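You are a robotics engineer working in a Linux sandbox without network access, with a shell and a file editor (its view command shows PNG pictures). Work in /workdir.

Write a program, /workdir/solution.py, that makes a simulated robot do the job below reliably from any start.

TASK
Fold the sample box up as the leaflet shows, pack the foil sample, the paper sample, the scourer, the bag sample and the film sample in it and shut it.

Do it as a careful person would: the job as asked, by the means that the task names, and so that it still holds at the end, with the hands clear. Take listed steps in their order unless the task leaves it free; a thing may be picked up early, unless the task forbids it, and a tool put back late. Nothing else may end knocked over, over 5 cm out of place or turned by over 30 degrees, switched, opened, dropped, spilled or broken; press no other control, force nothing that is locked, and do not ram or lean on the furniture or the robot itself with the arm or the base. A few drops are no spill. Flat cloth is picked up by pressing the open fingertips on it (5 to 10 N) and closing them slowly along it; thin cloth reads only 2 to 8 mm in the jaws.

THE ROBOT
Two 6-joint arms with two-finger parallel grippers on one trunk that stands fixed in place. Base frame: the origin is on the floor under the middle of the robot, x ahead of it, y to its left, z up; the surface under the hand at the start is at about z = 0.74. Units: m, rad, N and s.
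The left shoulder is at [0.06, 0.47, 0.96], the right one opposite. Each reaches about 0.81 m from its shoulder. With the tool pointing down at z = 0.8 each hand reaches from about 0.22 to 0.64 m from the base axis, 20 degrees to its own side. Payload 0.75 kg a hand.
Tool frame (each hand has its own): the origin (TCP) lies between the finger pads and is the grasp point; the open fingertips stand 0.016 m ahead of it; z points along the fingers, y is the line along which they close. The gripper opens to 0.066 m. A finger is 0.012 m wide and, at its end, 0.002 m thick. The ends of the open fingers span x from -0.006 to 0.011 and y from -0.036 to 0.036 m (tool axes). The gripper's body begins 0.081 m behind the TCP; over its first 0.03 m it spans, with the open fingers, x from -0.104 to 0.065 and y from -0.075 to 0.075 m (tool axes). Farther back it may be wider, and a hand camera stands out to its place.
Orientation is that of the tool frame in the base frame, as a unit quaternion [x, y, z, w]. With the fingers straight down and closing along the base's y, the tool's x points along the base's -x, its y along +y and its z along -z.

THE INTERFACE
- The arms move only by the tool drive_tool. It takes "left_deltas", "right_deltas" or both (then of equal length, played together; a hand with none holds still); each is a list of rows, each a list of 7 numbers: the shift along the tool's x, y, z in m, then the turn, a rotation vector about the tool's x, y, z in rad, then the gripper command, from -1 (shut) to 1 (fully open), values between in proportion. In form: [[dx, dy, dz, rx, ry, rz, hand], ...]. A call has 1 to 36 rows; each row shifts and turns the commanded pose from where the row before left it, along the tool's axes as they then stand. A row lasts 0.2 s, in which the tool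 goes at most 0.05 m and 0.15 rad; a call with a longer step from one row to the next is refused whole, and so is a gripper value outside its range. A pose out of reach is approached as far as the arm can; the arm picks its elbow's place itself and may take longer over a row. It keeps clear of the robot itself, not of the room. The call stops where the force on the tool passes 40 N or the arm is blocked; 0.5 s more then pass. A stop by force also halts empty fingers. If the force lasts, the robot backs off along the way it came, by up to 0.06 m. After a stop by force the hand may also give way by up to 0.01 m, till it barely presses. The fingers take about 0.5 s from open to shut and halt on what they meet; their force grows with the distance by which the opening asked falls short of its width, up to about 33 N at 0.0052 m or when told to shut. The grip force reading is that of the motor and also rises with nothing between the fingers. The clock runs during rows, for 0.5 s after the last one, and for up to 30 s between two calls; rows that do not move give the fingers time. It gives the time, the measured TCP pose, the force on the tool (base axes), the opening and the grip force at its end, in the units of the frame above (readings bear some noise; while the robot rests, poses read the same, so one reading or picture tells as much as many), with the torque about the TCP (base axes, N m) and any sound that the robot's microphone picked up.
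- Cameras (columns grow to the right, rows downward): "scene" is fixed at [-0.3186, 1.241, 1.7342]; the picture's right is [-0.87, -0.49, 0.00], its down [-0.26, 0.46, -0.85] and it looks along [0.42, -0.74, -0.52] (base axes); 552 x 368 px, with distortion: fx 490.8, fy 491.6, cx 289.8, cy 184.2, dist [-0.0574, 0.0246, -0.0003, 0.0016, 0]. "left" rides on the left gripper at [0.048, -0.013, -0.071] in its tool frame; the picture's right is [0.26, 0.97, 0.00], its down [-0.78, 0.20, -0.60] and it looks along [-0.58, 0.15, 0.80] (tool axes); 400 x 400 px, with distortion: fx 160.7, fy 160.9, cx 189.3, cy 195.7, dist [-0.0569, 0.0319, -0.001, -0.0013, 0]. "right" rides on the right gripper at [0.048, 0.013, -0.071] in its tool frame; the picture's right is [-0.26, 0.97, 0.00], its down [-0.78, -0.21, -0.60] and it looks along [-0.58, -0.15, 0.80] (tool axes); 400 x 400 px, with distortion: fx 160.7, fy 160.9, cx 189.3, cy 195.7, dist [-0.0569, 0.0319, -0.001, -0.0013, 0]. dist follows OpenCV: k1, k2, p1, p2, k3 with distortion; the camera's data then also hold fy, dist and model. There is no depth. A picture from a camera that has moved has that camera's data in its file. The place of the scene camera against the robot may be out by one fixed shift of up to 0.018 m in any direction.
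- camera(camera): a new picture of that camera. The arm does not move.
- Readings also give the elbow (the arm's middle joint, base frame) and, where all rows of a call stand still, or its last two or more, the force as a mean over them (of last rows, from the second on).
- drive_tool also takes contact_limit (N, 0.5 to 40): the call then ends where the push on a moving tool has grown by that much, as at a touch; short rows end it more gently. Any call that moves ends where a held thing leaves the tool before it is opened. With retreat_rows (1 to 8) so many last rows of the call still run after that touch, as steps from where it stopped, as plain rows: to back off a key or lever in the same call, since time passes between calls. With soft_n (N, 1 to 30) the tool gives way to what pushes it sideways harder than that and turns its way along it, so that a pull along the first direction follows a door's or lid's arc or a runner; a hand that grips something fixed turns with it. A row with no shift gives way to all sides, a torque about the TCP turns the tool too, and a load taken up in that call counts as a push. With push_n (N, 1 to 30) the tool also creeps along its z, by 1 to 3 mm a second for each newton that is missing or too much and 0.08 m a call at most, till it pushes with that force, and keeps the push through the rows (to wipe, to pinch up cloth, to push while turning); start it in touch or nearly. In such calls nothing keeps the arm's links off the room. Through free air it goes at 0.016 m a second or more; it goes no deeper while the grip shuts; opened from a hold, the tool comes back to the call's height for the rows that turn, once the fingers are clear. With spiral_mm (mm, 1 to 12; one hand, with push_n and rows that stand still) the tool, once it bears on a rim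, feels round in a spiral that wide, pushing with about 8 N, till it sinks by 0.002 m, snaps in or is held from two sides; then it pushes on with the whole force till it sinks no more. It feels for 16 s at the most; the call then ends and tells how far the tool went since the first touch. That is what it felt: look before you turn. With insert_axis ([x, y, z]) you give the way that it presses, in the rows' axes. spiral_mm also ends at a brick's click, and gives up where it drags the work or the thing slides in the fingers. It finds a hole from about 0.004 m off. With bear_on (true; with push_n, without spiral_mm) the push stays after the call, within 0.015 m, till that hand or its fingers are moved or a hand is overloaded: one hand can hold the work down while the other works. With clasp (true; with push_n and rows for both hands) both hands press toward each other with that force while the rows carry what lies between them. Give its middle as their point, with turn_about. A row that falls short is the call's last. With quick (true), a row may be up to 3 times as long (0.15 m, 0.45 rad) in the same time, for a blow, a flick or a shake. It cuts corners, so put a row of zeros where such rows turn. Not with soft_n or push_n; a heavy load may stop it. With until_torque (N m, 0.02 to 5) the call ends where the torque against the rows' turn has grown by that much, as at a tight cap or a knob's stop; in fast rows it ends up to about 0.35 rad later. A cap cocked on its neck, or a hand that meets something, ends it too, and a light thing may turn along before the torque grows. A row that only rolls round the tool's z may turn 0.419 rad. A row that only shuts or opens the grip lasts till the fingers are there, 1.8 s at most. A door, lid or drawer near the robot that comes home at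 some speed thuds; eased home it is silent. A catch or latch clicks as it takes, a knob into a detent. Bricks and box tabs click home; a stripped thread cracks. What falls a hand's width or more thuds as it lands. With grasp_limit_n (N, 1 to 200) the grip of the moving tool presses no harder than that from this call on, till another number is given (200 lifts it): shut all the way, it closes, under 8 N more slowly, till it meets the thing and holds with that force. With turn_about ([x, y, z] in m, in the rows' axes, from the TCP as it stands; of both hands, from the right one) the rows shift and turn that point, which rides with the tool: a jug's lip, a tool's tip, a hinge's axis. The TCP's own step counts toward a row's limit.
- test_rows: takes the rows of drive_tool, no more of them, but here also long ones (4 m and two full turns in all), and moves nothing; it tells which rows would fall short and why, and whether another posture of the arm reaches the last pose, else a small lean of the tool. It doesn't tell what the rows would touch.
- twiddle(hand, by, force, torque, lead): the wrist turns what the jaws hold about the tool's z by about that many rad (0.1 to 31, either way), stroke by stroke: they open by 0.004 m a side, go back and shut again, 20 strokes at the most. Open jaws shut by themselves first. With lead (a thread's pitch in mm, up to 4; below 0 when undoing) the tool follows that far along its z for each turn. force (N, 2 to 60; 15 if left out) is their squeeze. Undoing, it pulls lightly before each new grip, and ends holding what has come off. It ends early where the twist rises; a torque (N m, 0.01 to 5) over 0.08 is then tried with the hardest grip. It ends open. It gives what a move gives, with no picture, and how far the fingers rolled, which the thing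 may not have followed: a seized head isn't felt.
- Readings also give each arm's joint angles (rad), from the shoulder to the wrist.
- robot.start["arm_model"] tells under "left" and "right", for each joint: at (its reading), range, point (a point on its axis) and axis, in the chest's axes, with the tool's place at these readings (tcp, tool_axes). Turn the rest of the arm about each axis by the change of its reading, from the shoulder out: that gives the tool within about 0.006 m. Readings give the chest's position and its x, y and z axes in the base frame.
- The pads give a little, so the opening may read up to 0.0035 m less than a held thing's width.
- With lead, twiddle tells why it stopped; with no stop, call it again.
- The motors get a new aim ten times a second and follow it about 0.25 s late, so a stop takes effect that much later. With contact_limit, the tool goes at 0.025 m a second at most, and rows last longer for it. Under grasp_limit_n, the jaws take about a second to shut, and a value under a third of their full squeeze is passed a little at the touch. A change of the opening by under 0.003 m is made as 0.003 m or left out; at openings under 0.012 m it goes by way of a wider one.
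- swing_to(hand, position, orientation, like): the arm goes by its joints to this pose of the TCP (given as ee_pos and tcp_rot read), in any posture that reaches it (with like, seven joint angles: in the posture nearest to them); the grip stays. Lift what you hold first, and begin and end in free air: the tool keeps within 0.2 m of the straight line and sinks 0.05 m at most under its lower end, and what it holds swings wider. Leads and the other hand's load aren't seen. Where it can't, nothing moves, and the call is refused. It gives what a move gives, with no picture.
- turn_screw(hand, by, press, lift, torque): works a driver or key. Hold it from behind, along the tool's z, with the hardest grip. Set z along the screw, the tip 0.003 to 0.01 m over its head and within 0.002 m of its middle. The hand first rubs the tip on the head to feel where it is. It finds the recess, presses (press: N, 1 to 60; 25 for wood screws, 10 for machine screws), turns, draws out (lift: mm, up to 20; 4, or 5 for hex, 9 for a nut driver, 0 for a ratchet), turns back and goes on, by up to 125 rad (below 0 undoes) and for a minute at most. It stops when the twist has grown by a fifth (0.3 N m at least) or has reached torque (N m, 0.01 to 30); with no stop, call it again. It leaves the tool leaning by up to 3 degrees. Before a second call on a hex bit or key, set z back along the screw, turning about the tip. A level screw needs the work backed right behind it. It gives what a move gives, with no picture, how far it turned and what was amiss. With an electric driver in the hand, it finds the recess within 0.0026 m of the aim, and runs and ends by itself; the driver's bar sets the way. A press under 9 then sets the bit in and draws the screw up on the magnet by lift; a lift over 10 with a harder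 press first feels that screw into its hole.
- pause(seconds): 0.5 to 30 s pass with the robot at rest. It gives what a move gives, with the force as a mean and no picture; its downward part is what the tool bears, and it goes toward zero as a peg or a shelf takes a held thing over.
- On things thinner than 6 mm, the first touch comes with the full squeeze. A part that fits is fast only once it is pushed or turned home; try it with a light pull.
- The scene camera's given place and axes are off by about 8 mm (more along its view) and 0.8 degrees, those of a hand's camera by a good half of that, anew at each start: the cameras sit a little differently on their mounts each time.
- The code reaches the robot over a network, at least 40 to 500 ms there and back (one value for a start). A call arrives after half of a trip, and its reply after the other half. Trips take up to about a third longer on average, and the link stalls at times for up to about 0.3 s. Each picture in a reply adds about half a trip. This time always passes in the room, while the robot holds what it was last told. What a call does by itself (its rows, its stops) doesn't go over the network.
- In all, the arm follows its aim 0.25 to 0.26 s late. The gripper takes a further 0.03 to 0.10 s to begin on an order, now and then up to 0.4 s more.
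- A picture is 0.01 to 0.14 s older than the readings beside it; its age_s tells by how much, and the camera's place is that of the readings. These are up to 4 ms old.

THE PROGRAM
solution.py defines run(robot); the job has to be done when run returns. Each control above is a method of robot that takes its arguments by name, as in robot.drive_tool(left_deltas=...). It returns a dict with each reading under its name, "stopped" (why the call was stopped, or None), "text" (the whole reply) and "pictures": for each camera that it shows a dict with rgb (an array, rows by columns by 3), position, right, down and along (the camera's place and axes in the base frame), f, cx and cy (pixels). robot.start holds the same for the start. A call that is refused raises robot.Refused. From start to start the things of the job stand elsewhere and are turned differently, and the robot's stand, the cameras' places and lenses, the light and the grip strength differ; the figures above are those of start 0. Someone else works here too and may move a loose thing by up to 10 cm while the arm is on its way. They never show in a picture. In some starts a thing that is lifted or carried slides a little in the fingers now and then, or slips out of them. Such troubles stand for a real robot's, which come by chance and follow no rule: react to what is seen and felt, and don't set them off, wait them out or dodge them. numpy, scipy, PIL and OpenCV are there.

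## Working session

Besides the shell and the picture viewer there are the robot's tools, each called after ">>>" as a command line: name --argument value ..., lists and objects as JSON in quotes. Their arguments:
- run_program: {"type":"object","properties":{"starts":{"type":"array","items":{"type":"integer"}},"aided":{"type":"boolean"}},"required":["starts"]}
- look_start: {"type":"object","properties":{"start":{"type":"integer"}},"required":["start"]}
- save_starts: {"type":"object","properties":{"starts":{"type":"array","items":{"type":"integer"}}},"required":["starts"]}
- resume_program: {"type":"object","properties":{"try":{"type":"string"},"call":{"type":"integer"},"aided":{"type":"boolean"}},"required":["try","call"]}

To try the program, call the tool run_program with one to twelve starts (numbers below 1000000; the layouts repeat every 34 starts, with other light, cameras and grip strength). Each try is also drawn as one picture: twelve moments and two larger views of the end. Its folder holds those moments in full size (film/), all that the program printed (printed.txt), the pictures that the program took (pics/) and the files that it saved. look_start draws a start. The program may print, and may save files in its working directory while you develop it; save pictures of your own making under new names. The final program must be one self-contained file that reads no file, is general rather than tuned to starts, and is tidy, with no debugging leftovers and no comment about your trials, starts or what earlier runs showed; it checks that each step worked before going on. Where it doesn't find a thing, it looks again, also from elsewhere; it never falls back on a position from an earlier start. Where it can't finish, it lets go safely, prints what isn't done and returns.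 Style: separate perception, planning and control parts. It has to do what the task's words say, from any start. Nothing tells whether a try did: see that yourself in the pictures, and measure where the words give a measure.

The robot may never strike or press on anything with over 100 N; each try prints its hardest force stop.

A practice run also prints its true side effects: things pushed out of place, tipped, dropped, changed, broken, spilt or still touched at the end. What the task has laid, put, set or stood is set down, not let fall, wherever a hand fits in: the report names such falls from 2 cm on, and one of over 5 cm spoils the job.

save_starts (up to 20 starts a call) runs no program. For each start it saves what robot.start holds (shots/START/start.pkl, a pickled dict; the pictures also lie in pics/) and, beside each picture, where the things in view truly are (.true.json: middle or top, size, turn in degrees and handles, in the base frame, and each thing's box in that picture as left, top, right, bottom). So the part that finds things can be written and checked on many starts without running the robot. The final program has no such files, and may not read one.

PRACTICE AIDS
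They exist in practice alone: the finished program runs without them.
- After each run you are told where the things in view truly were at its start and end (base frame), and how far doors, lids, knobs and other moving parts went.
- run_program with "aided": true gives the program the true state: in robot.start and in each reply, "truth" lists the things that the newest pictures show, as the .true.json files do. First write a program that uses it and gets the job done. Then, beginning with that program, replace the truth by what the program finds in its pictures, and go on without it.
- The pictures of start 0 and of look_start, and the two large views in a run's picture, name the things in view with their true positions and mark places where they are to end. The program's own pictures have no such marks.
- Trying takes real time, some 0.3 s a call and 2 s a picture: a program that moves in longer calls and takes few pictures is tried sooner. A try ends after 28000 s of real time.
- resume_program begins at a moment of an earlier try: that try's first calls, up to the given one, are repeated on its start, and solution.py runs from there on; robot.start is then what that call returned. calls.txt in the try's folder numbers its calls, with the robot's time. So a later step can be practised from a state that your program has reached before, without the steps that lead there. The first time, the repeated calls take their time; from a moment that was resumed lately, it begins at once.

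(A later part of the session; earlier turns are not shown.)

```bash
cd /workdir && cat src/c_perception.py src/d_planning.py
```

```text
# ======================================================================================================
# Perception
# ======================================================================================================

CARD_HUE = np.array([0.27, -0.095])     # log(R/G) and log(B/G) of the card, less those of the table
FINE = 3                                # silhouettes are drawn this much finer than the picture

Edges = namedtuple("Edges", "chosen pixels normals")


def camera_of(picture):
    """Pose of a picture's camera as the robot gives it."""
    left, _, right = np.linalg.svd(np.array([picture["right"], picture["down"], picture["along"]], float).T)
    return frame(left @ right, np.array(picture["position"]) * 1000)


def sample_at(image, pixels):
    """The image's values at these pixels; nan outside it."""
    return map_coordinates(image, [pixels[..., 1], pixels[..., 0]], order=1, cval=np.nan)


class View:
    """A picture, with its colours taken relative to the table's and the pose of its camera."""

    def __init__(self, picture, camera, table_hue=None):
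        self.lens = {key: picture[key] for key in ("f", "fy", "cx", "cy", "dist")}
        self.camera = camera
        logs = np.log(cv2.GaussianBlur(picture["rgb"].astype(np.float32), (0, 0), 0.7) + 6)
        self.light, hue = logs.max(2), logs[..., ::2] - logs[..., 1:2]
        self.table_hue = self.find_table_hue(hue) if table_hue is None else table_hue
        self.hue = hue - self.table_hue.astype(np.float32)
        red, blue = self.hue[..., 0], self.hue[..., 1]
        along, across = np.moveaxis(self.hue @ np.array([CARD_HUE, CARD_HUE[::-1] * [-1, 1]]).T, -1, 0) / (CARD_HUE @ CARD_HUE)
        lit = self.light > 3.9
        # Card in the shade is a deeper brown than card in the light, whereas the robot's dark parts are grey.
        known = (lit & (blue < np.maximum(0.12 - 0.7 * red, -0.02)) & (blue > np.minimum(-0.13 - 1.2 * red, -0.18))
                 & (red > -0.1) & (red < 0.38 - 0.3 * blue) & ((red < 0.12) | (self.light - 2 * blue > 4.55)))
        self.card = np.where(known, np.clip(red / 0.26, 0, 1), np.nan).astype(np.float32)
        self.shade = np.where(known, self.light, np.nan).astype(np.float32)
        strangeness = np.hypot(across, along - np.clip(along, 0, 1.2))
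        self.other = np.where(lit, np.clip((strangeness - 0.15) / 0.3, 0, 1), np.nan).astype(np.float32)
        self.bare = np.where(lit, known & (red < 0.07), np.nan).astype(np.float32)

    def coloured(self, kind):
        """Where the picture has the colour that tells this kind of sample."""
        within = [((self.hue > bounds[::2]) & (self.hue < bounds[1::2])).all(2) for bounds in kind.hues]
        return (np.any(within, 0) & (self.light > 3.9)).astype(np.float32)

    def find_table_hue(self, hue):
        """The hue that is common on the work area together with the card's."""
        grid = np.mgrid[220:600:5, -500:450:5].reshape(2, -1).T
        pixels = self.project(np.c_[grid, np.full(len(grid), TABLE)])
        hues = np.stack([sample_at(hue[..., k], pixels) for k in (0, 1)], 1)[sample_at(self.light, pixels) > 4.1]
        counts = cv2.GaussianBlur(np.histogram2d(*hues.T, 200, [[-1, 1]] * 2)[0], (0, 0), 2)
        pairs = counts * np.roll(counts, -np.round(CARD_HUE * 100).astype(int), (0, 1))
        table = (np.array(np.unravel_index(pairs.argmax(), pairs.shape)) + 0.5) / 100 - 1
        near = hues[np.linalg.norm(hues - table, axis=1) < 0.07]
        return np.median(near, 0) if len(near) else table

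    def project(self, points, camera=None):
        """Pixels of base-frame points; points behind the camera fall far outside the picture."""
        local = apply(inverse(self.camera if camera is None else camera), points)
        flat = local[..., :2] / np.maximum(local[..., 2:], 1.0)
        flat *= 2.5 / np.maximum(np.linalg.norm(flat, axis=-1, keepdims=True), 2.5)
        x, y = flat[..., 0], flat[..., 1]
        k1, k2, p1, p2, k3 = self.lens["dist"]
        r2 = x * x + y * y
        radial = 1 + r2 * (k1 + r2 * (k2 + r2 * k3))
        return np.stack([self.lens["f"] * (x * radial + 2 * p1 * x * y + p2 * (r2 + 2 * x * x)) + self.lens["cx"],
                         self.lens["fy"] * (y * radial + p1 * (r2 + 2 * y * y) + 2 * p2 * x * y) + self.lens["cy"]], -1)

    def draw(self, shape, pixels, fine=1):
        """The silhouette of a shape whose edge points lie at these pixels."""
        mask = np.zeros(np.array(self.light.shape) * fine, np.uint8)
        corners = np.round(((pixels + 0.5) * fine - 0.5) * 16).astype(np.int32)
        for piece in shape.pieces:
            cv2.fillConvexPoly(mask, cv2.convexHull(corners[piece]), 1, shift=4)
        return mask

    def covers(self, shape, frames):
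        """Where the picture would show a shape with its parts in these frames."""
        return self.draw(shape, self.project(shape.placed(frames))) > 0

    def outline(self, shape, frames, camera=None):
        """The shape's edge points that lie on its silhouette, with the outward normals there."""
        pixels = self.project(shape.placed(frames), camera)
        along = self.project(shape.placed(frames, along=1.0), camera) - pixels
        normals = along[:, ::-1] * [1, -1] / (np.linalg.norm(along, axis=1, keepdims=True) + 1e-9)
        mask = self.draw(shape, pixels, FINE)

        def covered(offset):
            spots = (pixels + offset * normals + 0.5) * FINE - 0.5
            return map_coordinates(mask, spots.T[::-1], order=0, cval=1).astype(int)

        sense = covered(-3) - covered(3)
        normals *= sense[:, None]
        chosen = np.flatnonzero(shape.plain & (sense != 0) & (covered(0.7) == 0))
        return Edges(chosen, pixels[chosen], normals[chosen])

    def misfit(self, shape, frames, edges, camera=None):
        """By how many pixels the shape's edge points miss the edges found for them."""
        pixels = self.project(shape.placed(frames, edges.chosen), camera)
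        return ((pixels - edges.pixels) * edges.normals).sum(1)


def find_edges(member, outline, reach):
    """Moves an outline's points along their normals to where `member` falls from 1 to 0."""
    offsets = np.arange(-reach - 3.5, reach + 3.6, 0.5)
    profile = sample_at(member, outline.pixels[:, None] + offsets[:, None] * outline.normals[:, None])
    windows = np.lib.stride_tricks.sliding_window_view(profile, 13, axis=1)
    fall = np.nan_to_num(windows @ np.array([1, 1, 1, 1, 1, 1, 0, -1, -1, -1, -1, -1, -1]) / 6)
    offsets = offsets[6:-6]
    best = 1 + (fall * np.exp(-(offsets / reach) ** 2 / 5))[:, 1:-1].argmax(1)
    before, peak, after = (fall[np.arange(len(best)), best + k] for k in (-1, 0, 1))
    good = (peak > 0.4) & (np.minimum(before, after) > 0.3) & (np.maximum(before, after) < peak + 0.03)
    offset = offsets[best] + np.clip((after - before) / np.maximum(2 * peak - before - after, 1e-3) / 4, -0.5, 0.5)
    return Edges(outline.chosen[good], (outline.pixels + offset[:, None] * outline.normals)[good], outline.normals[good])


def agreement(member, outline):
    """Counts the outline's points that the picture bears out and those that it contradicts."""
    inner, outer = (sample_at(member, outline.pixels + k * outline.normals) for k in (-3, 3))
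    return np.array([((inner > 0.5) & (outer < 0.5)).sum(), ((inner < 0.4) | (outer > 0.8)).sum()])


def box_agreement(views, box):
    """The share of the box's visible outline that these views bear out."""
    agreed, contradicted = sum(agreement(view.card, view.outline(box.shape, box.frames())) for view in views)
    return agreed / (agreed + contradicted + 3)


def search_box(views, box, span, turn):
    """The place, within `span` and `turn` of the box's, at which its silhouette covers the card best."""
    step = span / 12
    moves = np.mgrid[-span:span + 1:step, -span:span + 1:step, 0:1].reshape(3, -1).T
    yaws = box.place[2] + np.linspace(-turn, turn, 2 * int(turn / step * 3) + 1)
    scores = np.zeros((len(yaws), len(moves)))
    for view in views:
        votes = np.nan_to_num(2 * view.card - 1)
        for k, yaw in enumerate(yaws):
            frames = box.changed(np.r_[box.place[:2], yaw]).frames()
            outline = view.outline(box.shape, frames)
            points = box.shape.placed(frames, outline.chosen[::2])
            outward = 1.2 * step * outline.normals[::2] @ view.camera[:3, :2].T
            for side in (-1, 1):
                pixels = view.project(points + side * outward + moves[:, None])
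                scores[k] -= side * np.nansum(sample_at(votes, pixels), 1)
    k, best = np.unravel_index((scores - np.linalg.norm(moves, axis=1) / 50).argmax(), scores.shape)
    return box.changed(np.r_[box.place[:2] + moves[best, :2], yaws[k]])


def match_blank(view, box):
    """Finds the flat blank's edges in a view whose camera pose is only roughly known; None if it isn't there."""
    frames, values = box.frames(), np.zeros(6)

    def camera(values):
        return view.camera @ frame(turned(values[:3]), values[3:])

    for reach in (30, 20, 14, 9, 6, 4, 3, 3):
        edges = find_edges(view.card, view.outline(box.shape, frames, camera(values)), reach)
        if len(edges.chosen) < 25:
            return None
        values = robust_fit(lambda v: view.misfit(box.shape, frames, edges, camera(v)), values, 0,
                            [0.1] * 3 + [15] * 3, max(0.5, reach / 4), 3)
    agreed, contradicted = agreement(view.card, view.outline(box.shape, frames, camera(values)))
    return edges if contradicted < 0.1 * agreed else None


def calibrate(shots, box):
    """Fits the arms' errors and the blank's place to shots of (linkage, joint readings, view, edges).

    Sets the errors, and returns the box and each shot's typical misfit in pixels.
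    """
    arms = list(dict.fromkeys(shot[0] for shot in shots))

    def misfits(values):
        frames, errors = box.changed(values[:3]).frames(), dict(zip(arms, values[3:].reshape(-1, 18)))
        return [view.misfit(box.shape, frames, edges, arm.camera_pose(q, errors[arm])) for arm, q, view, edges in shots]

    values = np.concatenate([box.place] + [arm.errors for arm in arms])
    prior, spread = np.r_[box.place, np.zeros(18 * len(arms))], np.r_[200, 200, 50, np.tile(Linkage.ERROR_SPREAD, len(arms))]
    for scale in (8, 2, 0.7):
        values = robust_fit(lambda v: np.concatenate(misfits(v)), values, prior, spread, scale)
    for arm, errors in zip(arms, values[3:].reshape(-1, 18)):
        arm.errors = errors
    return box.changed(values[:3]), [np.percentile(np.abs(misfit), 75) for misfit in misfits(values)]


def track_box(views, box, loose):
    """Refits the box's place and the creases in `loose`, each of which is sought within its range of angles."""
    votes = [np.nan_to_num(2 * view.card - 1) for view in views]

    def cover(box):
        return sum(vote[view.covers(box.shape, box.frames())].sum() for view, vote in zip(views, votes))

    def varied(values):
        return box.changed(values[:3], dict(zip(loose, values[3:])))

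    for name, (low, high) in loose.items():
        expected = box.angles[name]
        box = max((box.changed(angles={name: angle}) for angle in np.arange(low, high + 1, 4)),
                  key=lambda trial: cover(trial) - abs(trial.angles[name] - expected))
    values = prior = np.r_[box.place, [box.angles[name] for name in loose]]
    for reach in (10, 7, 5, 3, 3):
        found = [find_edges(view.card, view.outline(box.shape, varied(values).frames()), reach) for view in views]

        def misfits(values):
            frames = varied(values).frames()
            return np.concatenate([view.misfit(box.shape, frames, edges) for view, edges in zip(views, found)])

        values = robust_fit(misfits, values, prior, [8, 8, 3] + [8] * len(loose), max(0.6, reach / 4))
    return varied(values)


def angle_by_contrast(views, box, name, low, high):
    """The angle of a panel that stands in front of other card, where its edges show as changes of brightness."""
    chosen = box.shape.pieces[list(PANELS).index(name)]

    def contrast(view, frames):
        pixels, ahead = (view.project(box.shape.placed(frames, chosen, along)) for along in (0.0, 1.0))
        lengths = np.linalg.norm(ahead - pixels, axis=1)
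        normals = (ahead - pixels)[:, ::-1] * [1, -1] / (lengths[:, None] + 1e-9)
        change = sample_at(view.shade, pixels + 1.5 * normals) - sample_at(view.shade, pixels - 1.5 * normals)
        return np.nansum(np.sqrt(lengths) * np.minimum(np.abs(change), 0.3))

    return max(range(low, high + 1), key=lambda angle: sum(contrast(view, box.changed(angles={name: angle}).frames()) for view in views))


class Clues:
    """Where a view shows something foreign, and where one kind's colour, apart from the box and what it holds."""

    def __init__(self, view, kind, box, packed):
        self.view, self.kind = view, kind
        known = view.covers(box.shape, box.frames()) & (view.card > 0.5)
        self.colour = view.coloured(kind) * ~known
        for other, pose in packed.items():
            known |= view.covers(other.shape, (box.pose @ pose)[None]) & (self.colour == 0)
        self.foreign = np.where(known, 0, view.other)

    def show(self, pose):
        """Whether the sample is seen at this pose."""
        seen = self.view.covers(self.kind.shape, pose[None]) & np.isfinite(self.foreign)
        return self.colour[seen].sum() > 0.4 * self.kind.share * seen.sum()

    def search(self, area, base):
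        """The best place for the sample within an area (x0, x1, y0, y1), and its score from 0 to 2."""
        kind, cell, rim = self.kind, 4, 100
        xs, ys = np.arange(area[0] - rim, area[1] + rim, cell), np.arange(area[2] - rim, area[3] + rim, cell)
        pixels = self.view.project(np.stack(np.meshgrid(xs, ys, TABLE + base + 0.6 * kind.height, indexing="ij"), -1)[:, :, 0])
        foreign, colour = (np.nan_to_num(sample_at(image, pixels)) for image in (self.foreign, self.colour))
        offsets, inside = np.moveaxis(np.mgrid[-96:97:cell, -96:97:cell], 0, -1), np.s_[rim // cell:-rim // cell]
        best = (-1.0, None)
        for yaw in range(0, 180, 6):
            beyond = (np.abs(offsets @ rot("z", yaw)[:2, :2]) - kind.size[:2] / 2).max(2)
            body, ring = (mask / mask.sum() for mask in (beyond < 0, (beyond > 6) & (beyond < 20)))
            score = cv2.filter2D(foreign, -1, body - ring) + np.minimum(cv2.filter2D(colour, -1, body) / kind.share, 1)
            i, j = np.unravel_index(score[inside, inside].argmax(), score[inside, inside].shape)
            if score[inside, inside][i, j] > best[0]:
                best = (float(score[inside, inside][i, j]), np.array([xs[inside][i], ys[inside][j], yaw], float))
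        return best

    def refine(self, place, base):
        """Fits the sample's place to its outline."""
        def frames(place):
            return self.kind.pose(place, base)[None]

        shape, prior = self.kind.shape, place
        for reach in (12, 8, 5, 4):
            edges = find_edges(self.foreign, self.view.outline(shape, frames(place)), reach)
            if len(edges.chosen) >= 8:
                place = robust_fit(lambda v: self.view.misfit(shape, frames(v), edges), place, prior, [8, 8, 6], reach / 4)
        return place


def around(place, span):
    return place[[0, 0, 1, 1]] + [-span, span, -span, span]


def find_sample(clues, area, base=0.0):
    """The place (x, y, yaw) of a sample within an area, from the view that shows it best; None if none does."""
    (score, place), best = max(((one.search(area, base), one) for one in clues), key=lambda hit: hit[0][0])
    return best.refine(place, base) if score > 1.3 else None


def shows_bare_table(views, points):
    """Whether each of these points is seen as bare table in one of the views."""
    return np.any([sample_at(view.bare, view.project(points)) > 0.5 for view in views], 0).all()


def find_wall(views):
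    """The line (x, y, yaw) along which the bare table ends at the wall on the robot's right."""
    def score(place):
        strips = [apply(on_table(*place), [(x, y, 0) for x in range(-200, 301, 10)]) for y in (6, 18, -6, -18)]
        return sum(np.nansum([1, 1, -1, -1] @ sample_at(view.bare, view.project(np.array(strips)))) for view in views)

    return max(((450, y, yaw) for y in range(-540, -840, -6) for yaw in range(-12, 13, 2)), key=score)


# ======================================================================================================
# Planning
# ======================================================================================================

OPEN = 66.0                 # widest opening of the jaws
TIP = 16.0                  # the fingertips stand this far ahead of the tool's origin
TIP_EDGES = (-0.5, 8.5)     # their extent along the tool's x
TIP_MIDDLE = 4.0


def aim(azimuth, lean, spin=0):
    """Tool orientation with the fingers leaning from straight down toward an azimuth, spun about themselves."""
    return rot("z", azimuth) @ rot("y", -lean) @ DOWN @ rot("z", spin)


def fingertip_at(base, point, rotation, x=TIP_MIDDLE, y=0.0):
    """Tool pose that puts the spot (x, y) of the fingertips' plane on a point; both given in the frame `base`."""
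    return base @ frame(rotation, point) @ shift(-x, -y, -TIP)


def lowest_edge(rotation):
    """Where along the tool's x the fingertip comes lowest."""
    slope = rotation[2, 0]
    return TIP_MIDDLE if abs(slope) < 0.02 else TIP_EDGES[int(slope < 0)]


def straddle(base, outward, point, tilt, gap, flip, finger, lean=0):
    """Tool pose with the jaws open along the direction `outward` of the frame `base`.

    The tip of the inner (-1) or outer (1) finger lies at `point` = (outward, sideways, up). `tilt` raises
    the outer finger, `lean` turns the tool about the jaws' line, and `flip` picks one of the two spins.
    """
    rotation = rot("y", -tilt) @ rot("x", lean) @ np.array([[0, flip, 0], [flip, 0, 0], [0, 0, -1.0]])
    return fingertip_at(base @ frame(rot("z", outward)), point, rotation, lowest_edge(rotation), finger * flip * (gap + 1) / 2)


@lru_cache(maxsize=None)
def gripper_points(gap):
    """Points on the gripper's surface, in the tool frame."""
    points = []
    for back in (0, 6, 13, 22, 33, 47, 63, 85):
        spread = min(back, 63) / 63
        for x in np.linspace(-0.5 - 26 * spread, 8.5 + 22 * spread, 3):
            points += [(x, side * (gap / 2 + depth), TIP - back) for side in (1, -1) for depth in (0, 2 + 29 * spread)]
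    points += itertools.product((-22, 22), np.linspace(-75, 75, 7), (-77, -100))
    points += itertools.product((45, 65), (-22, 0, 22), (-66, -100))
    points += itertools.product((-60, -88, -115), (-28, 0, 28), (-95, -138))
    points += [(*(38 * polar(angle)), z) for angle in range(0, 360, 45) for z in (-130, -165, -200, -230)]
    return np.array(points, float)


def view_pose(target, rotation, height):
    """Tool pose whose camera, free of the fingers, looks along them at a target `height` ahead of the tool."""
    return frame(rotation, np.array(target) - rotation @ [40, 0, height])


Obstacle = namedtuple("Obstacle", "pose low high")
Grip = namedtuple("Grip", "cost take held")
Carry = namedtuple("Carry", "cost grip target")

FURNITURE = [Obstacle(np.eye(4), (-500, -1000, 0), (1500, 1000, TABLE)),          # the table
             Obstacle(np.eye(4), (-500, -1000, 0), (175, 1000, 865)),             # the robot's platform
             Obstacle(np.eye(4), (0, 380, 0), (150, 560, 1020)),                  # its shoulders
             Obstacle(np.eye(4), (0, -560, 0), (150, -380, 1020))]
LEAFLET = Obstacle(np.eye(4), (610, -170, 0), (900, 110, TABLE + 200))            # the zone behind the work area
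REACH = 582.0               # farthest that a wrist goes from its shoulder
GRIP_DEPTH = 17.0           # how far the fingertips reach down a sample's sides


def box_obstacles(box):
    """The box's panels; the outer walls are thickened outward so that no point slips through them."""
    thin = ("floor", "wall top", "inner wall")
    return [Obstacle(pose, (*panel.outline.min(0), 0 if name in thin or "ear" in name else -20), (*panel.outline.max(0), CARD))
            for pose, (name, panel) in zip(box.frames(), PANELS.items())]


def wall_obstacle(line):
    return Obstacle(on_table(*line), (-1000, -500, 0), (1000, 5, 2000))


def sample_obstacle(kind, pose):
    """A lying sample, less the little by which a finger's sloping back may nudge it aside."""
    return Obstacle(pose, (0, 3, 0) - kind.size / 2, kind.size / 2 - (0, 3, 0))


def clearances(points, obstacles):
    """Each point's distance from the nearest obstacle; below zero inside one."""
    least = np.full(len(points), np.inf)
    for pose, low, high in obstacles:
        local = apply(inverse(pose), points)
        beyond = np.maximum(low - local, local - high)
        least = np.minimum(least, np.linalg.norm(np.maximum(beyond, 0), axis=1) + np.minimum(beyond.max(1), 0))
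    return least


def gripper_fits(pose, gap, obstacles):
    points = gripper_points(gap)
    return (clearances(apply(pose, points), obstacles) > np.where(points[:, 2] > -50, 0.5, 10)).all()


def kept_clear(arm, pose):
    """The pose, drawn toward the middle of the arm's work area as far as it takes to pass its barriers."""
    points, inward = gripper_points(OPEN), np.array([380, 0.6 * arm.shoulder[1], pose[2, 3]]) - pose[:3, 3]
    for part in np.linspace(0, 1, 25):
        drawn = shift(*part * inward) @ pose
        if clearances(apply(drawn, points), arm.barriers).min() > 12:
            break
    return drawn


def drawn_in(arm, pose, reach):
    """The pose, drawn toward the shoulder until the wrist is within this reach."""
    inward = (arm.shoulder - pose[:3, 3]) * [1, 1, 0]
    return shift(*inward / np.linalg.norm(inward) * 1.1 * max(0.0, arm.stretch(pose) - reach)) @ pose


def above(arm, pose, height):
    """The pose raised, and drawn toward the shoulder as far as the arm's reach asks."""
    return drawn_in(arm, shift(z=height) @ pose, max(arm.stretch(pose), 560))


def lookout(arm, pose):
    """A pose over a grip from which the hand's camera has the sample in view."""
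    return kept_clear(arm, drawn_in(arm, shift(z=70) @ pose @ shift(z=-85), max(arm.stretch(pose), 560)))


def strain(arm, pose):
    """How awkward a pose is for an arm: 0 where it is easy, infinite where it is out of reach."""
    stretch = arm.stretch(pose)
    if stretch > REACH:
        return np.inf
    postures = [arm.joints_for(pose), arm.joints_for(above(arm, pose, 140))]
    if any(q is None or q[4] < 0.3 or arm.room(q) < 0.12 for q in postures):
        return np.inf
    return max(0.0, stretch - 535) / 12 + 8 * max(0.0, 0.55 - min(q[4] for q in postures))


def grips(kind, rough):
    """Ways to take a sample across its width, as tool poses in its frame: when taking and once it is held.

    Rough grips come askew or off the middle, so that the sample turns into line as the jaws shut.
    """
    slants = itertools.product((0, -10, 10, -18, 18), (0, -15, 15, -28, 28), (0, -25, 25)) if rough else [(0, 0, 0)]
    for (tilt, skew, offset), spin, lean in itertools.product(slants, (0, 180), range(-48, 49, 6 + 6 * rough)):
        if abs(offset) < kind.length / 4:
            square = aim(0, lean, spin)
            point = (offset + 5 * sin(lean), 0, kind.height / 2 - GRIP_DEPTH - (kind.height - 22))
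            held = fingertip_at(np.eye(4), point, square, lowest_edge(square))
            take = shift(z=25 * abs(sin(tilt)) - bool(tilt)) @ frame(rot("z", skew) @ rot("x", tilt)) @ held
            yield Grip(abs(lean) / 15 + abs(tilt) / 4 + abs(skew) / 8 + abs(offset) / 12, take, held)


def opening_for(kind):
    """The jaws' opening for coming down over a sample."""
    return min(OPEN, kind.width + 30)


def plan_carry(arm, kind, source, targets, obstacles, rough=False):
    """The easiest way to take a sample at one pose and set it down at one of several; None if there is none."""
    takes = sorted(((grip.cost + strain(arm, source @ grip.take), grip) for grip in grips(kind, rough)), key=lambda t: t[0])
    best = Carry(np.inf, None, None)
    for cost, grip in takes:
        if cost >= best.cost:
            break
        take = source @ grip.take
        if not gripper_fits(take, opening_for(kind), obstacles) or arm.joints_for(lookout(arm, take)) is None:
            continue
        for target in targets:
            put = target @ grip.held
            total = cost + strain(arm, put)
            if total < best.cost and gripper_fits(put, kind.width + 3, obstacles):
                best = Carry(total, grip, target)
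    return best if best.grip else None


def footprint(kind, place, margin=0):
    """Points on the table under a lying sample, and as far around it as `margin`."""
    grid = np.mgrid[-0.5:0.51:0.125, -0.5:0.51:0.25, 0:1].reshape(3, -1).T
    return apply(on_table(*place), grid * (kind.size + 2 * margin))


def resting_pose(kind, place, obstacles):
    """A sample's pose when it lies at a place, on the table or on the more or less level ones among the obstacles."""
    level, heights = [obstacle for obstacle in obstacles if obstacle.pose[2, 2] > 0.9], np.arange(70) + 0.9
    tops = [max(heights[clearances(point + heights[:, None] * UP, level) <= 0], default=0) for point in footprint(kind, place)]
    return kind.pose(place, np.percentile(tops, 70))


def lies_inside(kind, pose, box):
    """Whether a sample at this pose is within the walls and under the lid's level."""
    return (np.abs(apply(inverse(box.pose) @ pose, kind.shape.points)) < (112, 90, 54)).all()


def keep_out(route):
    """Where no sample may lie while the flat blank goes along a route of places and is worked on at its stops."""
    passes = [(first + (last - first) * part, 12) for first, last in zip(route, route[1:]) for part in np.linspace(0, 1, 6)]
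    return [Obstacle(pose, np.array(low) - margin, np.array(high) + margin)
            for place, margin in passes + [(stop, 36) for stop in route[1:]] for pose, low, high in box_obstacles(Box(place))]


def parking_places(arm, kind, now, others, barred, is_bare, count=8):
    """Free places within easy reach where a sample may wait: the handiest first, and cramped ones last."""
    def cost(place):
        reach = np.linalg.norm(place[:2] - arm.shoulder[:2])
        return np.linalg.norm(place[:2] - now[:2]) + 3 * max(0, reach - 440) + abs(wrap(place[2] - now[2], 180))

    def suits(place, room):
        under, hands = footprint(kind, place), (kind.pose(place) @ grip.take for grip in grips(kind, False) if grip.cost < 1.3)
        return (under[:, 0].min() > 270 and is_bare(footprint(kind, place, 12)) and clearances(under, others).min() > room
                and clearances(under, barred).min() > 6
                and any(strain(arm, hand) < 3 and gripper_fits(hand, opening_for(kind), FURNITURE + arm.barriers) for hand in hands))

    grid = itertools.product(range(300, 581, 20), -arm.sign * np.arange(300, 621, 15), range(0, 180, 30))
    places = sorted(np.array(list(grid), float), key=cost)
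    free = (place for room in (40, 28, 16) for place in places if suits(place, room))
    return [place + [0, 0, turn] for place in itertools.islice(free, count) for turn in (0, 180)]
```

```bash
cd /workdir && cat src/e_control.py src/e_moves2.py src/z_dev.py
```

```text
# ======================================================================================================
# Control
# ======================================================================================================

class Link:
    """The connection to the robot, with its newest readings."""

    def __init__(self, robot):
        self.robot, self.readings = robot, dict(robot.start)
        self.arms = {hand: Arm(hand, self) for hand in HANDS}
        self.clicked = False                # whether a click has been heard

    def call(self, control, **arguments):
        """Runs one of the robot's controls; gives its reply, and what cut it short, if anything."""
        try:
            reply = getattr(self.robot, control)(**arguments)
        except self.robot.Refused as refusal:
            raise Trouble(f"{control} was refused: {refusal}")
        self.readings.update(reply)
        lines = reply["text"].split("\n")
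        self.clicked |= any(line.startswith("heard") and "click" in line for line in lines)
        return reply, reply["stopped"] or next((line for line in lines if "out of reach" in line), None)

    def forget_commands(self):
        """After a stop, the robot takes the poses that it measures as the commanded ones."""
        for arm in self.arms.values():
            arm.command = arm.reported


class Arm(Linkage):
    """Moves one arm to true poses, making up for its errors, its softness and its friction."""

    def __init__(self, hand, link):
        super().__init__(hand)
        self.hand, self.link = hand, link
        self.mount = inverse(self.reported) @ camera_of(link.readings["pictures"][hand])
        self.command = self.reported        # the pose that the robot has been told
        self.opening = OPEN                 # the gap that it has been told
        self.sense = np.zeros(6)            # which way each joint last went
        self.carrying = None                # the kind of sample that it holds
        self.barriers = [LEAFLET]           # what it has to keep off on its way
        self.restart()

    def restart(self):
        """Takes the arm's present pose as its goal, with no push."""
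        self.goal, self.aimed = self.pose, self.joints
        self.push, self.trim = np.zeros(3), np.zeros(6)

    def reading(self, name):
        return np.array(self.link.readings[f"{self.hand}_{name}"], float)

    @property
    def joints(self):
        return np.delete(self.reading("joint angles"), 2)

    @property
    def reported(self):
        return frame(Rotation.from_quat(self.reading("tcp_rot")).as_matrix(), self.reading("ee_pos") * 1000)

    @property
    def pose(self):
        return self.true_pose(self.joints)

    @property
    def gap(self):
        return float(self.reading("finger_gap")) * 1000

    def fingertip(self, base, side=0):
        """Where the tip of one finger (side 1 or -1 of the tool's y) is, in the frame `base`."""
        return apply(inverse(base) @ self.pose, [TIP_MIDDLE, side * (self.gap + 1) / 2, TIP])

    def check_grip(self):
        if self.carrying and self.gap < self.carrying.height - 5:
            lost, self.carrying = self.carrying, None
            raise Trouble(f"the {lost.name} has slipped out")

    def photograph(self, table_hue=None):
        """A view from the hand's camera, and the joint readings at which it was taken."""
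        reply, _ = self.link.call("camera", camera=self.hand)
        picture = reply["pictures"][self.hand]
        q = Linkage(self.hand).joints_for(camera_of(picture) @ inverse(self.mount), self.joints)
        q = self.joints if q is None else q
        return View(picture, self.camera_pose(q), table_hue), q

    def solve(self, pose, near):
        q = self.joints_for(pose, near)
        if q is None:
            raise Trouble(f"the {self.hand} hand cannot reach {np.round(pose[:3, 3])}")
        return q

    def way_to(self, pose):
        """The poses that the tool passes when the joints go evenly to a pose."""
        first, last = self.aimed, self.solve(pose, None)
        count = int(np.ceil(np.abs(last - first).max() / 0.12)) + 1
        return [self.true_pose(first + (last - first) * part) for part in np.linspace(0, 1, count + 1)[1:-1]]

    def swing(self, pose):
        """Goes through free air to a pose by the joints."""
        if any(distance(stop, kept_clear(self, stop)) > 0 for stop in self.way_to(pose)):
            self.glide(pose)
            return
        q = self.solve(pose, None)
        command, sense = self.read_pose(q), np.sign(q - self.joints)
        _, problem = self.link.call("swing_to", hand=self.hand, position=(command[:3, 3] / 1000).tolist(),
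                                    orientation=Rotation.from_matrix(command[:3, :3]).as_quat().tolist(),
                                    like=np.insert(q, 2, 0).tolist())
        if problem:
            self.link.forget_commands()
            raise Trouble(problem)
        self.restart()
        self.command, self.goal, self.aimed, self.sense = command, pose, q, sense

    def commands_for(self, poses, anew=False):
        """The poses to tell the robot for these true ones; with `anew`, first the one for the present goal."""
        commands = []
        for pose in poses:
            q = self.solve(pose, self.aimed)
            self.sense = np.clip(self.sense + (q - self.aimed) / 0.0015, -1, 1)
            for joints in [self.aimed, q] if anew and not commands else [q]:
                commands.append(self.read_pose(joints + self.lead(joints, self.sense, self.push) + self.trim))
            self.goal, self.aimed = pose, q
        return commands

    def move(self, *poses, gap=None, **options):
        """Goes along straight lines through poses."""
        self.opening = self.opening if gap is None else gap
        move_together({self: poses}, **options)

    def follow(self, stations, press=None, wait=0, **options):
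        """Goes through (pose, gap) stations, one row each; `press` sets the downward push from now on."""
        if press is not None:
            self.push = -press * UP
        rows = list(zip(self.commands_for([pose for pose, _ in stations]), [gap for _, gap in stations]))
        drive({self: rows + rows[-1:] * wait}, **options)

    def stay(self, gap=None, **options):
        """Keeps the goal while the gap or the push changes."""
        self.follow([(self.goal, self.opening if gap is None else gap)], **options)

    def correct(self, gain=0.8):
        """Lets the next moves make up for how far the joints now lag their aim."""
        self.trim = self.trim + gain * (self.aimed - self.joints)
        self.aimed = self.joints

    def relax(self):
        self.trim = np.zeros(6)

    def descend(self, *poses):
        """Comes down through poses, correcting the lag at each but the last."""
        for k, pose in enumerate(poses):
            if k:
                self.correct()
            self.move(pose, step=6 if k else 25)

    def rise(self, height):
        """Stops pushing and lifts the hand."""
        if self.push.any():
            self.stay(press=0)
        self.move(above(self, self.goal, height))

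    def glide(self, pose):
        """Goes by the joints to a pose without sinking on the way, slowly enough for a carried thing."""
        floor = min(self.goal[2, 3], pose[2, 3])
        way = [kept_clear(self, above(self, stop, max(0.0, floor - stop[2, 3]))) for stop in self.way_to(pose)]
        self.move(*way, pose, step=40, turn=0.14)


def move_together(routes, step=28, turn=0.1, **options):
    """Takes one or both arms along straight lines through equally many poses."""
    paths = {arm: [arm.goal] for arm in routes}
    for poses in zip(*routes.values()):
        count = max(step_count(paths[arm][-1], pose, step, turn) for arm, pose in zip(routes, poses))
        for arm, pose in zip(routes, poses):
            paths[arm] += [between(paths[arm][-1], pose, (k + 1) / count) for k in range(count)]
    drive({arm: [(command, arm.opening) for command in arm.commands_for(path[1:], anew=True)]
           for arm, path in paths.items()}, **options)


def rows_between(first, last, count, gap):
    """Rows of drive_tool that lead from one commanded pose to another."""
    turn, move = turn_of(first[:3, :3].T @ last[:3, :3]) / count, (last - first)[:3, 3] / count / 1000
    grip = np.clip(2 * gap / OPEN - 1, -1, 1)
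    return [np.r_[move @ first[:3, :3] @ turned(k * turn), turn, grip].tolist() for k in range(count)]


def drive(plans, **options):
    """Sends each arm's (command, gap) stations to the robot, in as few calls as they fit."""
    arms, stations = list(plans), list(zip(*plans.values()))
    link = arms[0].link
    while stations:
        rows, ends, commands = {arm: [] for arm in arms}, [0], [arm.command for arm in arms]
        for station in stations:
            count = max(step_count(command, pose, 48, 0.145) for command, (pose, _) in zip(commands, station))
            if ends[-1] and ends[-1] + count > 36:
                break
            for arm, command, (pose, gap) in zip(arms, commands, station):
                rows[arm] += rows_between(command, pose, count, gap)
            commands, sent = [pose for pose, _ in station], station
            ends.append(ends[-1] + count)
        _, problem = link.call("drive_tool", **{f"{arm.hand}_deltas": rows[arm] for arm in arms}, **options)
        for arm, (command, gap) in zip(arms, sent):
            arm.command, arm.opening = command, gap
        stations = stations[stations_passed(link, arms, problem, ends) if problem else len(ends) - 1:]


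def stations_passed(link, arms, problem, ends):
    """How far a call got that was cut short. The move goes on only if card left the jaws or a sample settled in them."""
    link.forget_commands()
    if "held thing" not in problem:
        raise Trouble(problem)
    for arm in arms:
        arm.check_grip()
    for helper in link.arms.values():
        if helper not in arms and helper.push.any():
            helper.stay()
    row = re.search(r"row (\d+)", problem)
    return int(np.searchsorted(ends, int(row.group(1)))) - 1 if row else len(ends) - 1


# ------------------------------------------------------------------------------------------------------
# Moves with a sample
# ------------------------------------------------------------------------------------------------------

SAMPLE_SQUEEZE = 8.0


def pick_up(arm, kind, pose):
    """From just over a sample: comes down, takes it lightly and lifts it off."""
    arm.correct()
    arm.descend(shift(z=22) @ pose, shift(z=8) @ pose, pose)
    arm.stay(gap=0, wait=6, grasp_limit_n=SAMPLE_SQUEEZE)
    if not kind.height - 5 < arm.gap < kind.width + 8:
        raise Trouble(f"the jaws missed the {kind.name}")
    arm.carrying = kind
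    arm.move(shift(z=12) @ pose, step=6)
    arm.relax()


def set_down(arm, pose, height, aside=(0, 0)):
    """Carries the sample at a height over the table, comes down `aside` of a pose, eases it there and lets go."""
    def raised(pose):
        return above(arm, pose, max(20.0, TABLE + height - pose[2, 3]))

    entry, width = shift(*aside) @ pose, arm.carrying.width
    arm.move(raised(arm.goal), step=20)
    arm.check_grip()
    arm.glide(raised(entry))
    arm.move(shift(z=min(arm.goal[2, 3] - pose[2, 3], 72)) @ entry, step=20)
    arm.correct()
    arm.descend(shift(z=30) @ entry, shift(z=12) @ entry)
    arm.correct()
    arm.move(shift(z=7) @ pose, shift(z=0.5) @ pose, step=6)
    arm.check_grip()
    arm.carrying = None
    arm.stay(gap=width + 6, wait=3)
    arm.move(shift(z=25) @ pose, step=10)
    arm.relax()
    arm.move(shift(z=70) @ pose, above(arm, pose, 150))




# ---------------- dev hooks
import pickle, traceback, sys, io
_out=open('out.txt','w'); _T={}; _log=[]; _n=[0]; _looks=[]; _job=[None]
def P(*a): print(*a,file=_out,flush=True)
_NAMES={n:n.replace('far','left').replace('near','right').replace('wing','lid wing').replace('flap','lid flap') for n in PANELS}
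def _note(r):
    for t in r.get('truth',None) or []: _T[t['name'].replace('sample box ','')]={**t,'n':_n[0]}
_call=Link.call
def _logged(self,control,**k):
    _n[0]+=1
    r,problem=_call(self,control,**k); _note(r)
    _log.append((_n[0],control,k,{a:b for a,b in r.items() if a not in('pictures','truth')},dict(_T)))
    if r.get('stopped') or 'out of reach' in r['text']: P('  #%d STOP'%_n[0],(r['stopped'] or [l for l in r['text'].split('\n') if 'out of reach' in l][0])[:130])
    for l in r['text'].split('\n'):
        if l.startswith('heard'): P('  #%d'%_n[0],l)
    return r,problem
Link.call=_logged
_photo=Arm.photograph
def _photograph(self,table_hue=None):
    v,q=_photo(self,table_hue); v.tag=len(_looks)
    _looks.append(dict(n=_n[0],hand=self.hand,picture=self.link.readings['pictures'][self.hand],camera=v.camera,hue=v.table_hue,q=q,tool=self.true_pose(q),gap=self.gap,truth=dict(_T),box=(_job[0].box.place,_job[0].box.angles),step=_job[0].step,lying={k.name:p for k,p in _job[0].lying.items()}))
    return v,q
Arm.photograph=_photograph
def _ab(n): return ''.join(w[0] for w in n.split())+('d' if n=='lid' else '')
def _true_place():
    b=_T.get('sample box'); return None if b is None else np.array([b['centre'][0]*1000,b['centre'][1]*1000,wrap(b['yaw']+180)])
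_update=Job.update_box
def _update_box(self,views,loose):
    before=self.box
    for v in views: _looks[v.tag].update(loose=loose,group=views[0].tag)
    try: _update(self,views,loose)
    finally:
        b=self.box; tp=_true_place(); tr=lambda n:_T.get(_NAMES[n],{}).get('now')
        names=[n for n in PANELS if n in loose or (tr(n) is not None and abs(tr(n)-b.angles[n])>4.5 and _T[_NAMES[n]]['n']>_n[0]-4)]
        P('  #%d t%.0f'%(_n[0],self.left.link.readings['time']),np.round(b.place,1).tolist(),'' if tp is None else 'e(%.0f %.0f %.1f)'%tuple(b.place-tp),'a%.2f'%box_agreement(views,b),' '.join('%s%s=%.0f%s'%('' if n in loose else '~',_ab(n),b.angles[n],'' if tr(n) is None else '/%.0f'%tr(n)) for n in names))
Job.update_box=_update_box
def _wrap_move(name):
    f=globals()[name]
    def g(*a,**k):
        r=f(*a,**k); P('  #%d %s'%(_n[0],name),*[x for x in a if isinstance(x,str)],*[x.name for x in a if isinstance(x,Kind)],'' if r is None else r,*(['g%.1f'%a[0].gap] if name=='pick_up' else [])); return r
    globals()[name]=g
for _name in ('pick_up','latch_front_wall'): _wrap_move(_name)
_print=print
def print(*a,**k):
    if 'file' not in k: _print(' !',*[str(x)[:150] for x in a],file=_out,flush=True)
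    _print(*a,**k)
class _Pk(pickle.Pickler):
    def persistent_id(s,o):
        if isinstance(o,type) and globals().get(o.__name__) is o and o.__module__==Job.__module__: return o.__name__
        if o is _job[0].left.link.robot: return 'robot'
        if isinstance(o,Kind): return KINDS.index(o)
def _save(job,k):
    r=job.left.link.readings; keep=r.pop('pictures',None)
    with open('state_%d.pkl'%_n[0],'wb') as f: _Pk(f).dump((job,k,_n[0],_T))
    r['pictures']=keep
def _load(f,robot):
    class U(pickle.Unpickler):
        def persistent_load(s,p): return robot if p=='robot' else KINDS[p] if isinstance(p,int) else globals()[p]
    return U(open(f,'rb')).load()
def run(robot):
    if RESUME:
        job,first,_n[0],T=_load('/workdir/runs/%s/state_%d.pkl'%RESUME,robot); _T.update(T)
    else: job,first=Job(robot),0
    _job[0]=job; _note(robot.start)
    try:
        for k,(name,step) in list(enumerate(job.steps()))[first:]:
            if STOP and STOP in name: break
            job.step=name; P('%d #%d t%.0f %s'%(k,_n[0],job.left.link.readings['time'],name)); step(); _save(job,k+1)
            if k==0: P('  cal',np.round(job.box.place,1),'' if _true_place() is None else np.round(job.box.place-_true_place(),1),*[np.degrees(a.errors[:6]).round(1) for a in job.arms.values()])
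            if k==1: P('  ',*['%s%s'%(n[:2],np.round(p-([*np.array(_T[n]['centre'][:2])*1000,_T[n]['yaw']] if n in _T else 0)).astype(int)) for n,p in ((k.name,p) for k,p in job.lying.items())])
    except Trouble as e:
        P('FAILED',e)
        if type(robot).__name__=='Mock': raise
        job.left.link.call('camera',camera='scene')
    except Exception:
        if type(robot).__name__=='Mock': raise
        P(traceback.format_exc()[-900:])
    finally:
        P('end #%d t%.0f'%(_n[0],job.left.link.readings['time']),' '.join('%s=%.0f'%(_ab(n),_T[m]['now']) for n,m in _NAMES.items() if m in _T and 'now' in _T[m]))
        pickle.dump(_log,open('log.pkl','wb')); pickle.dump(_looks,open('looks.pkl','wb'))
```

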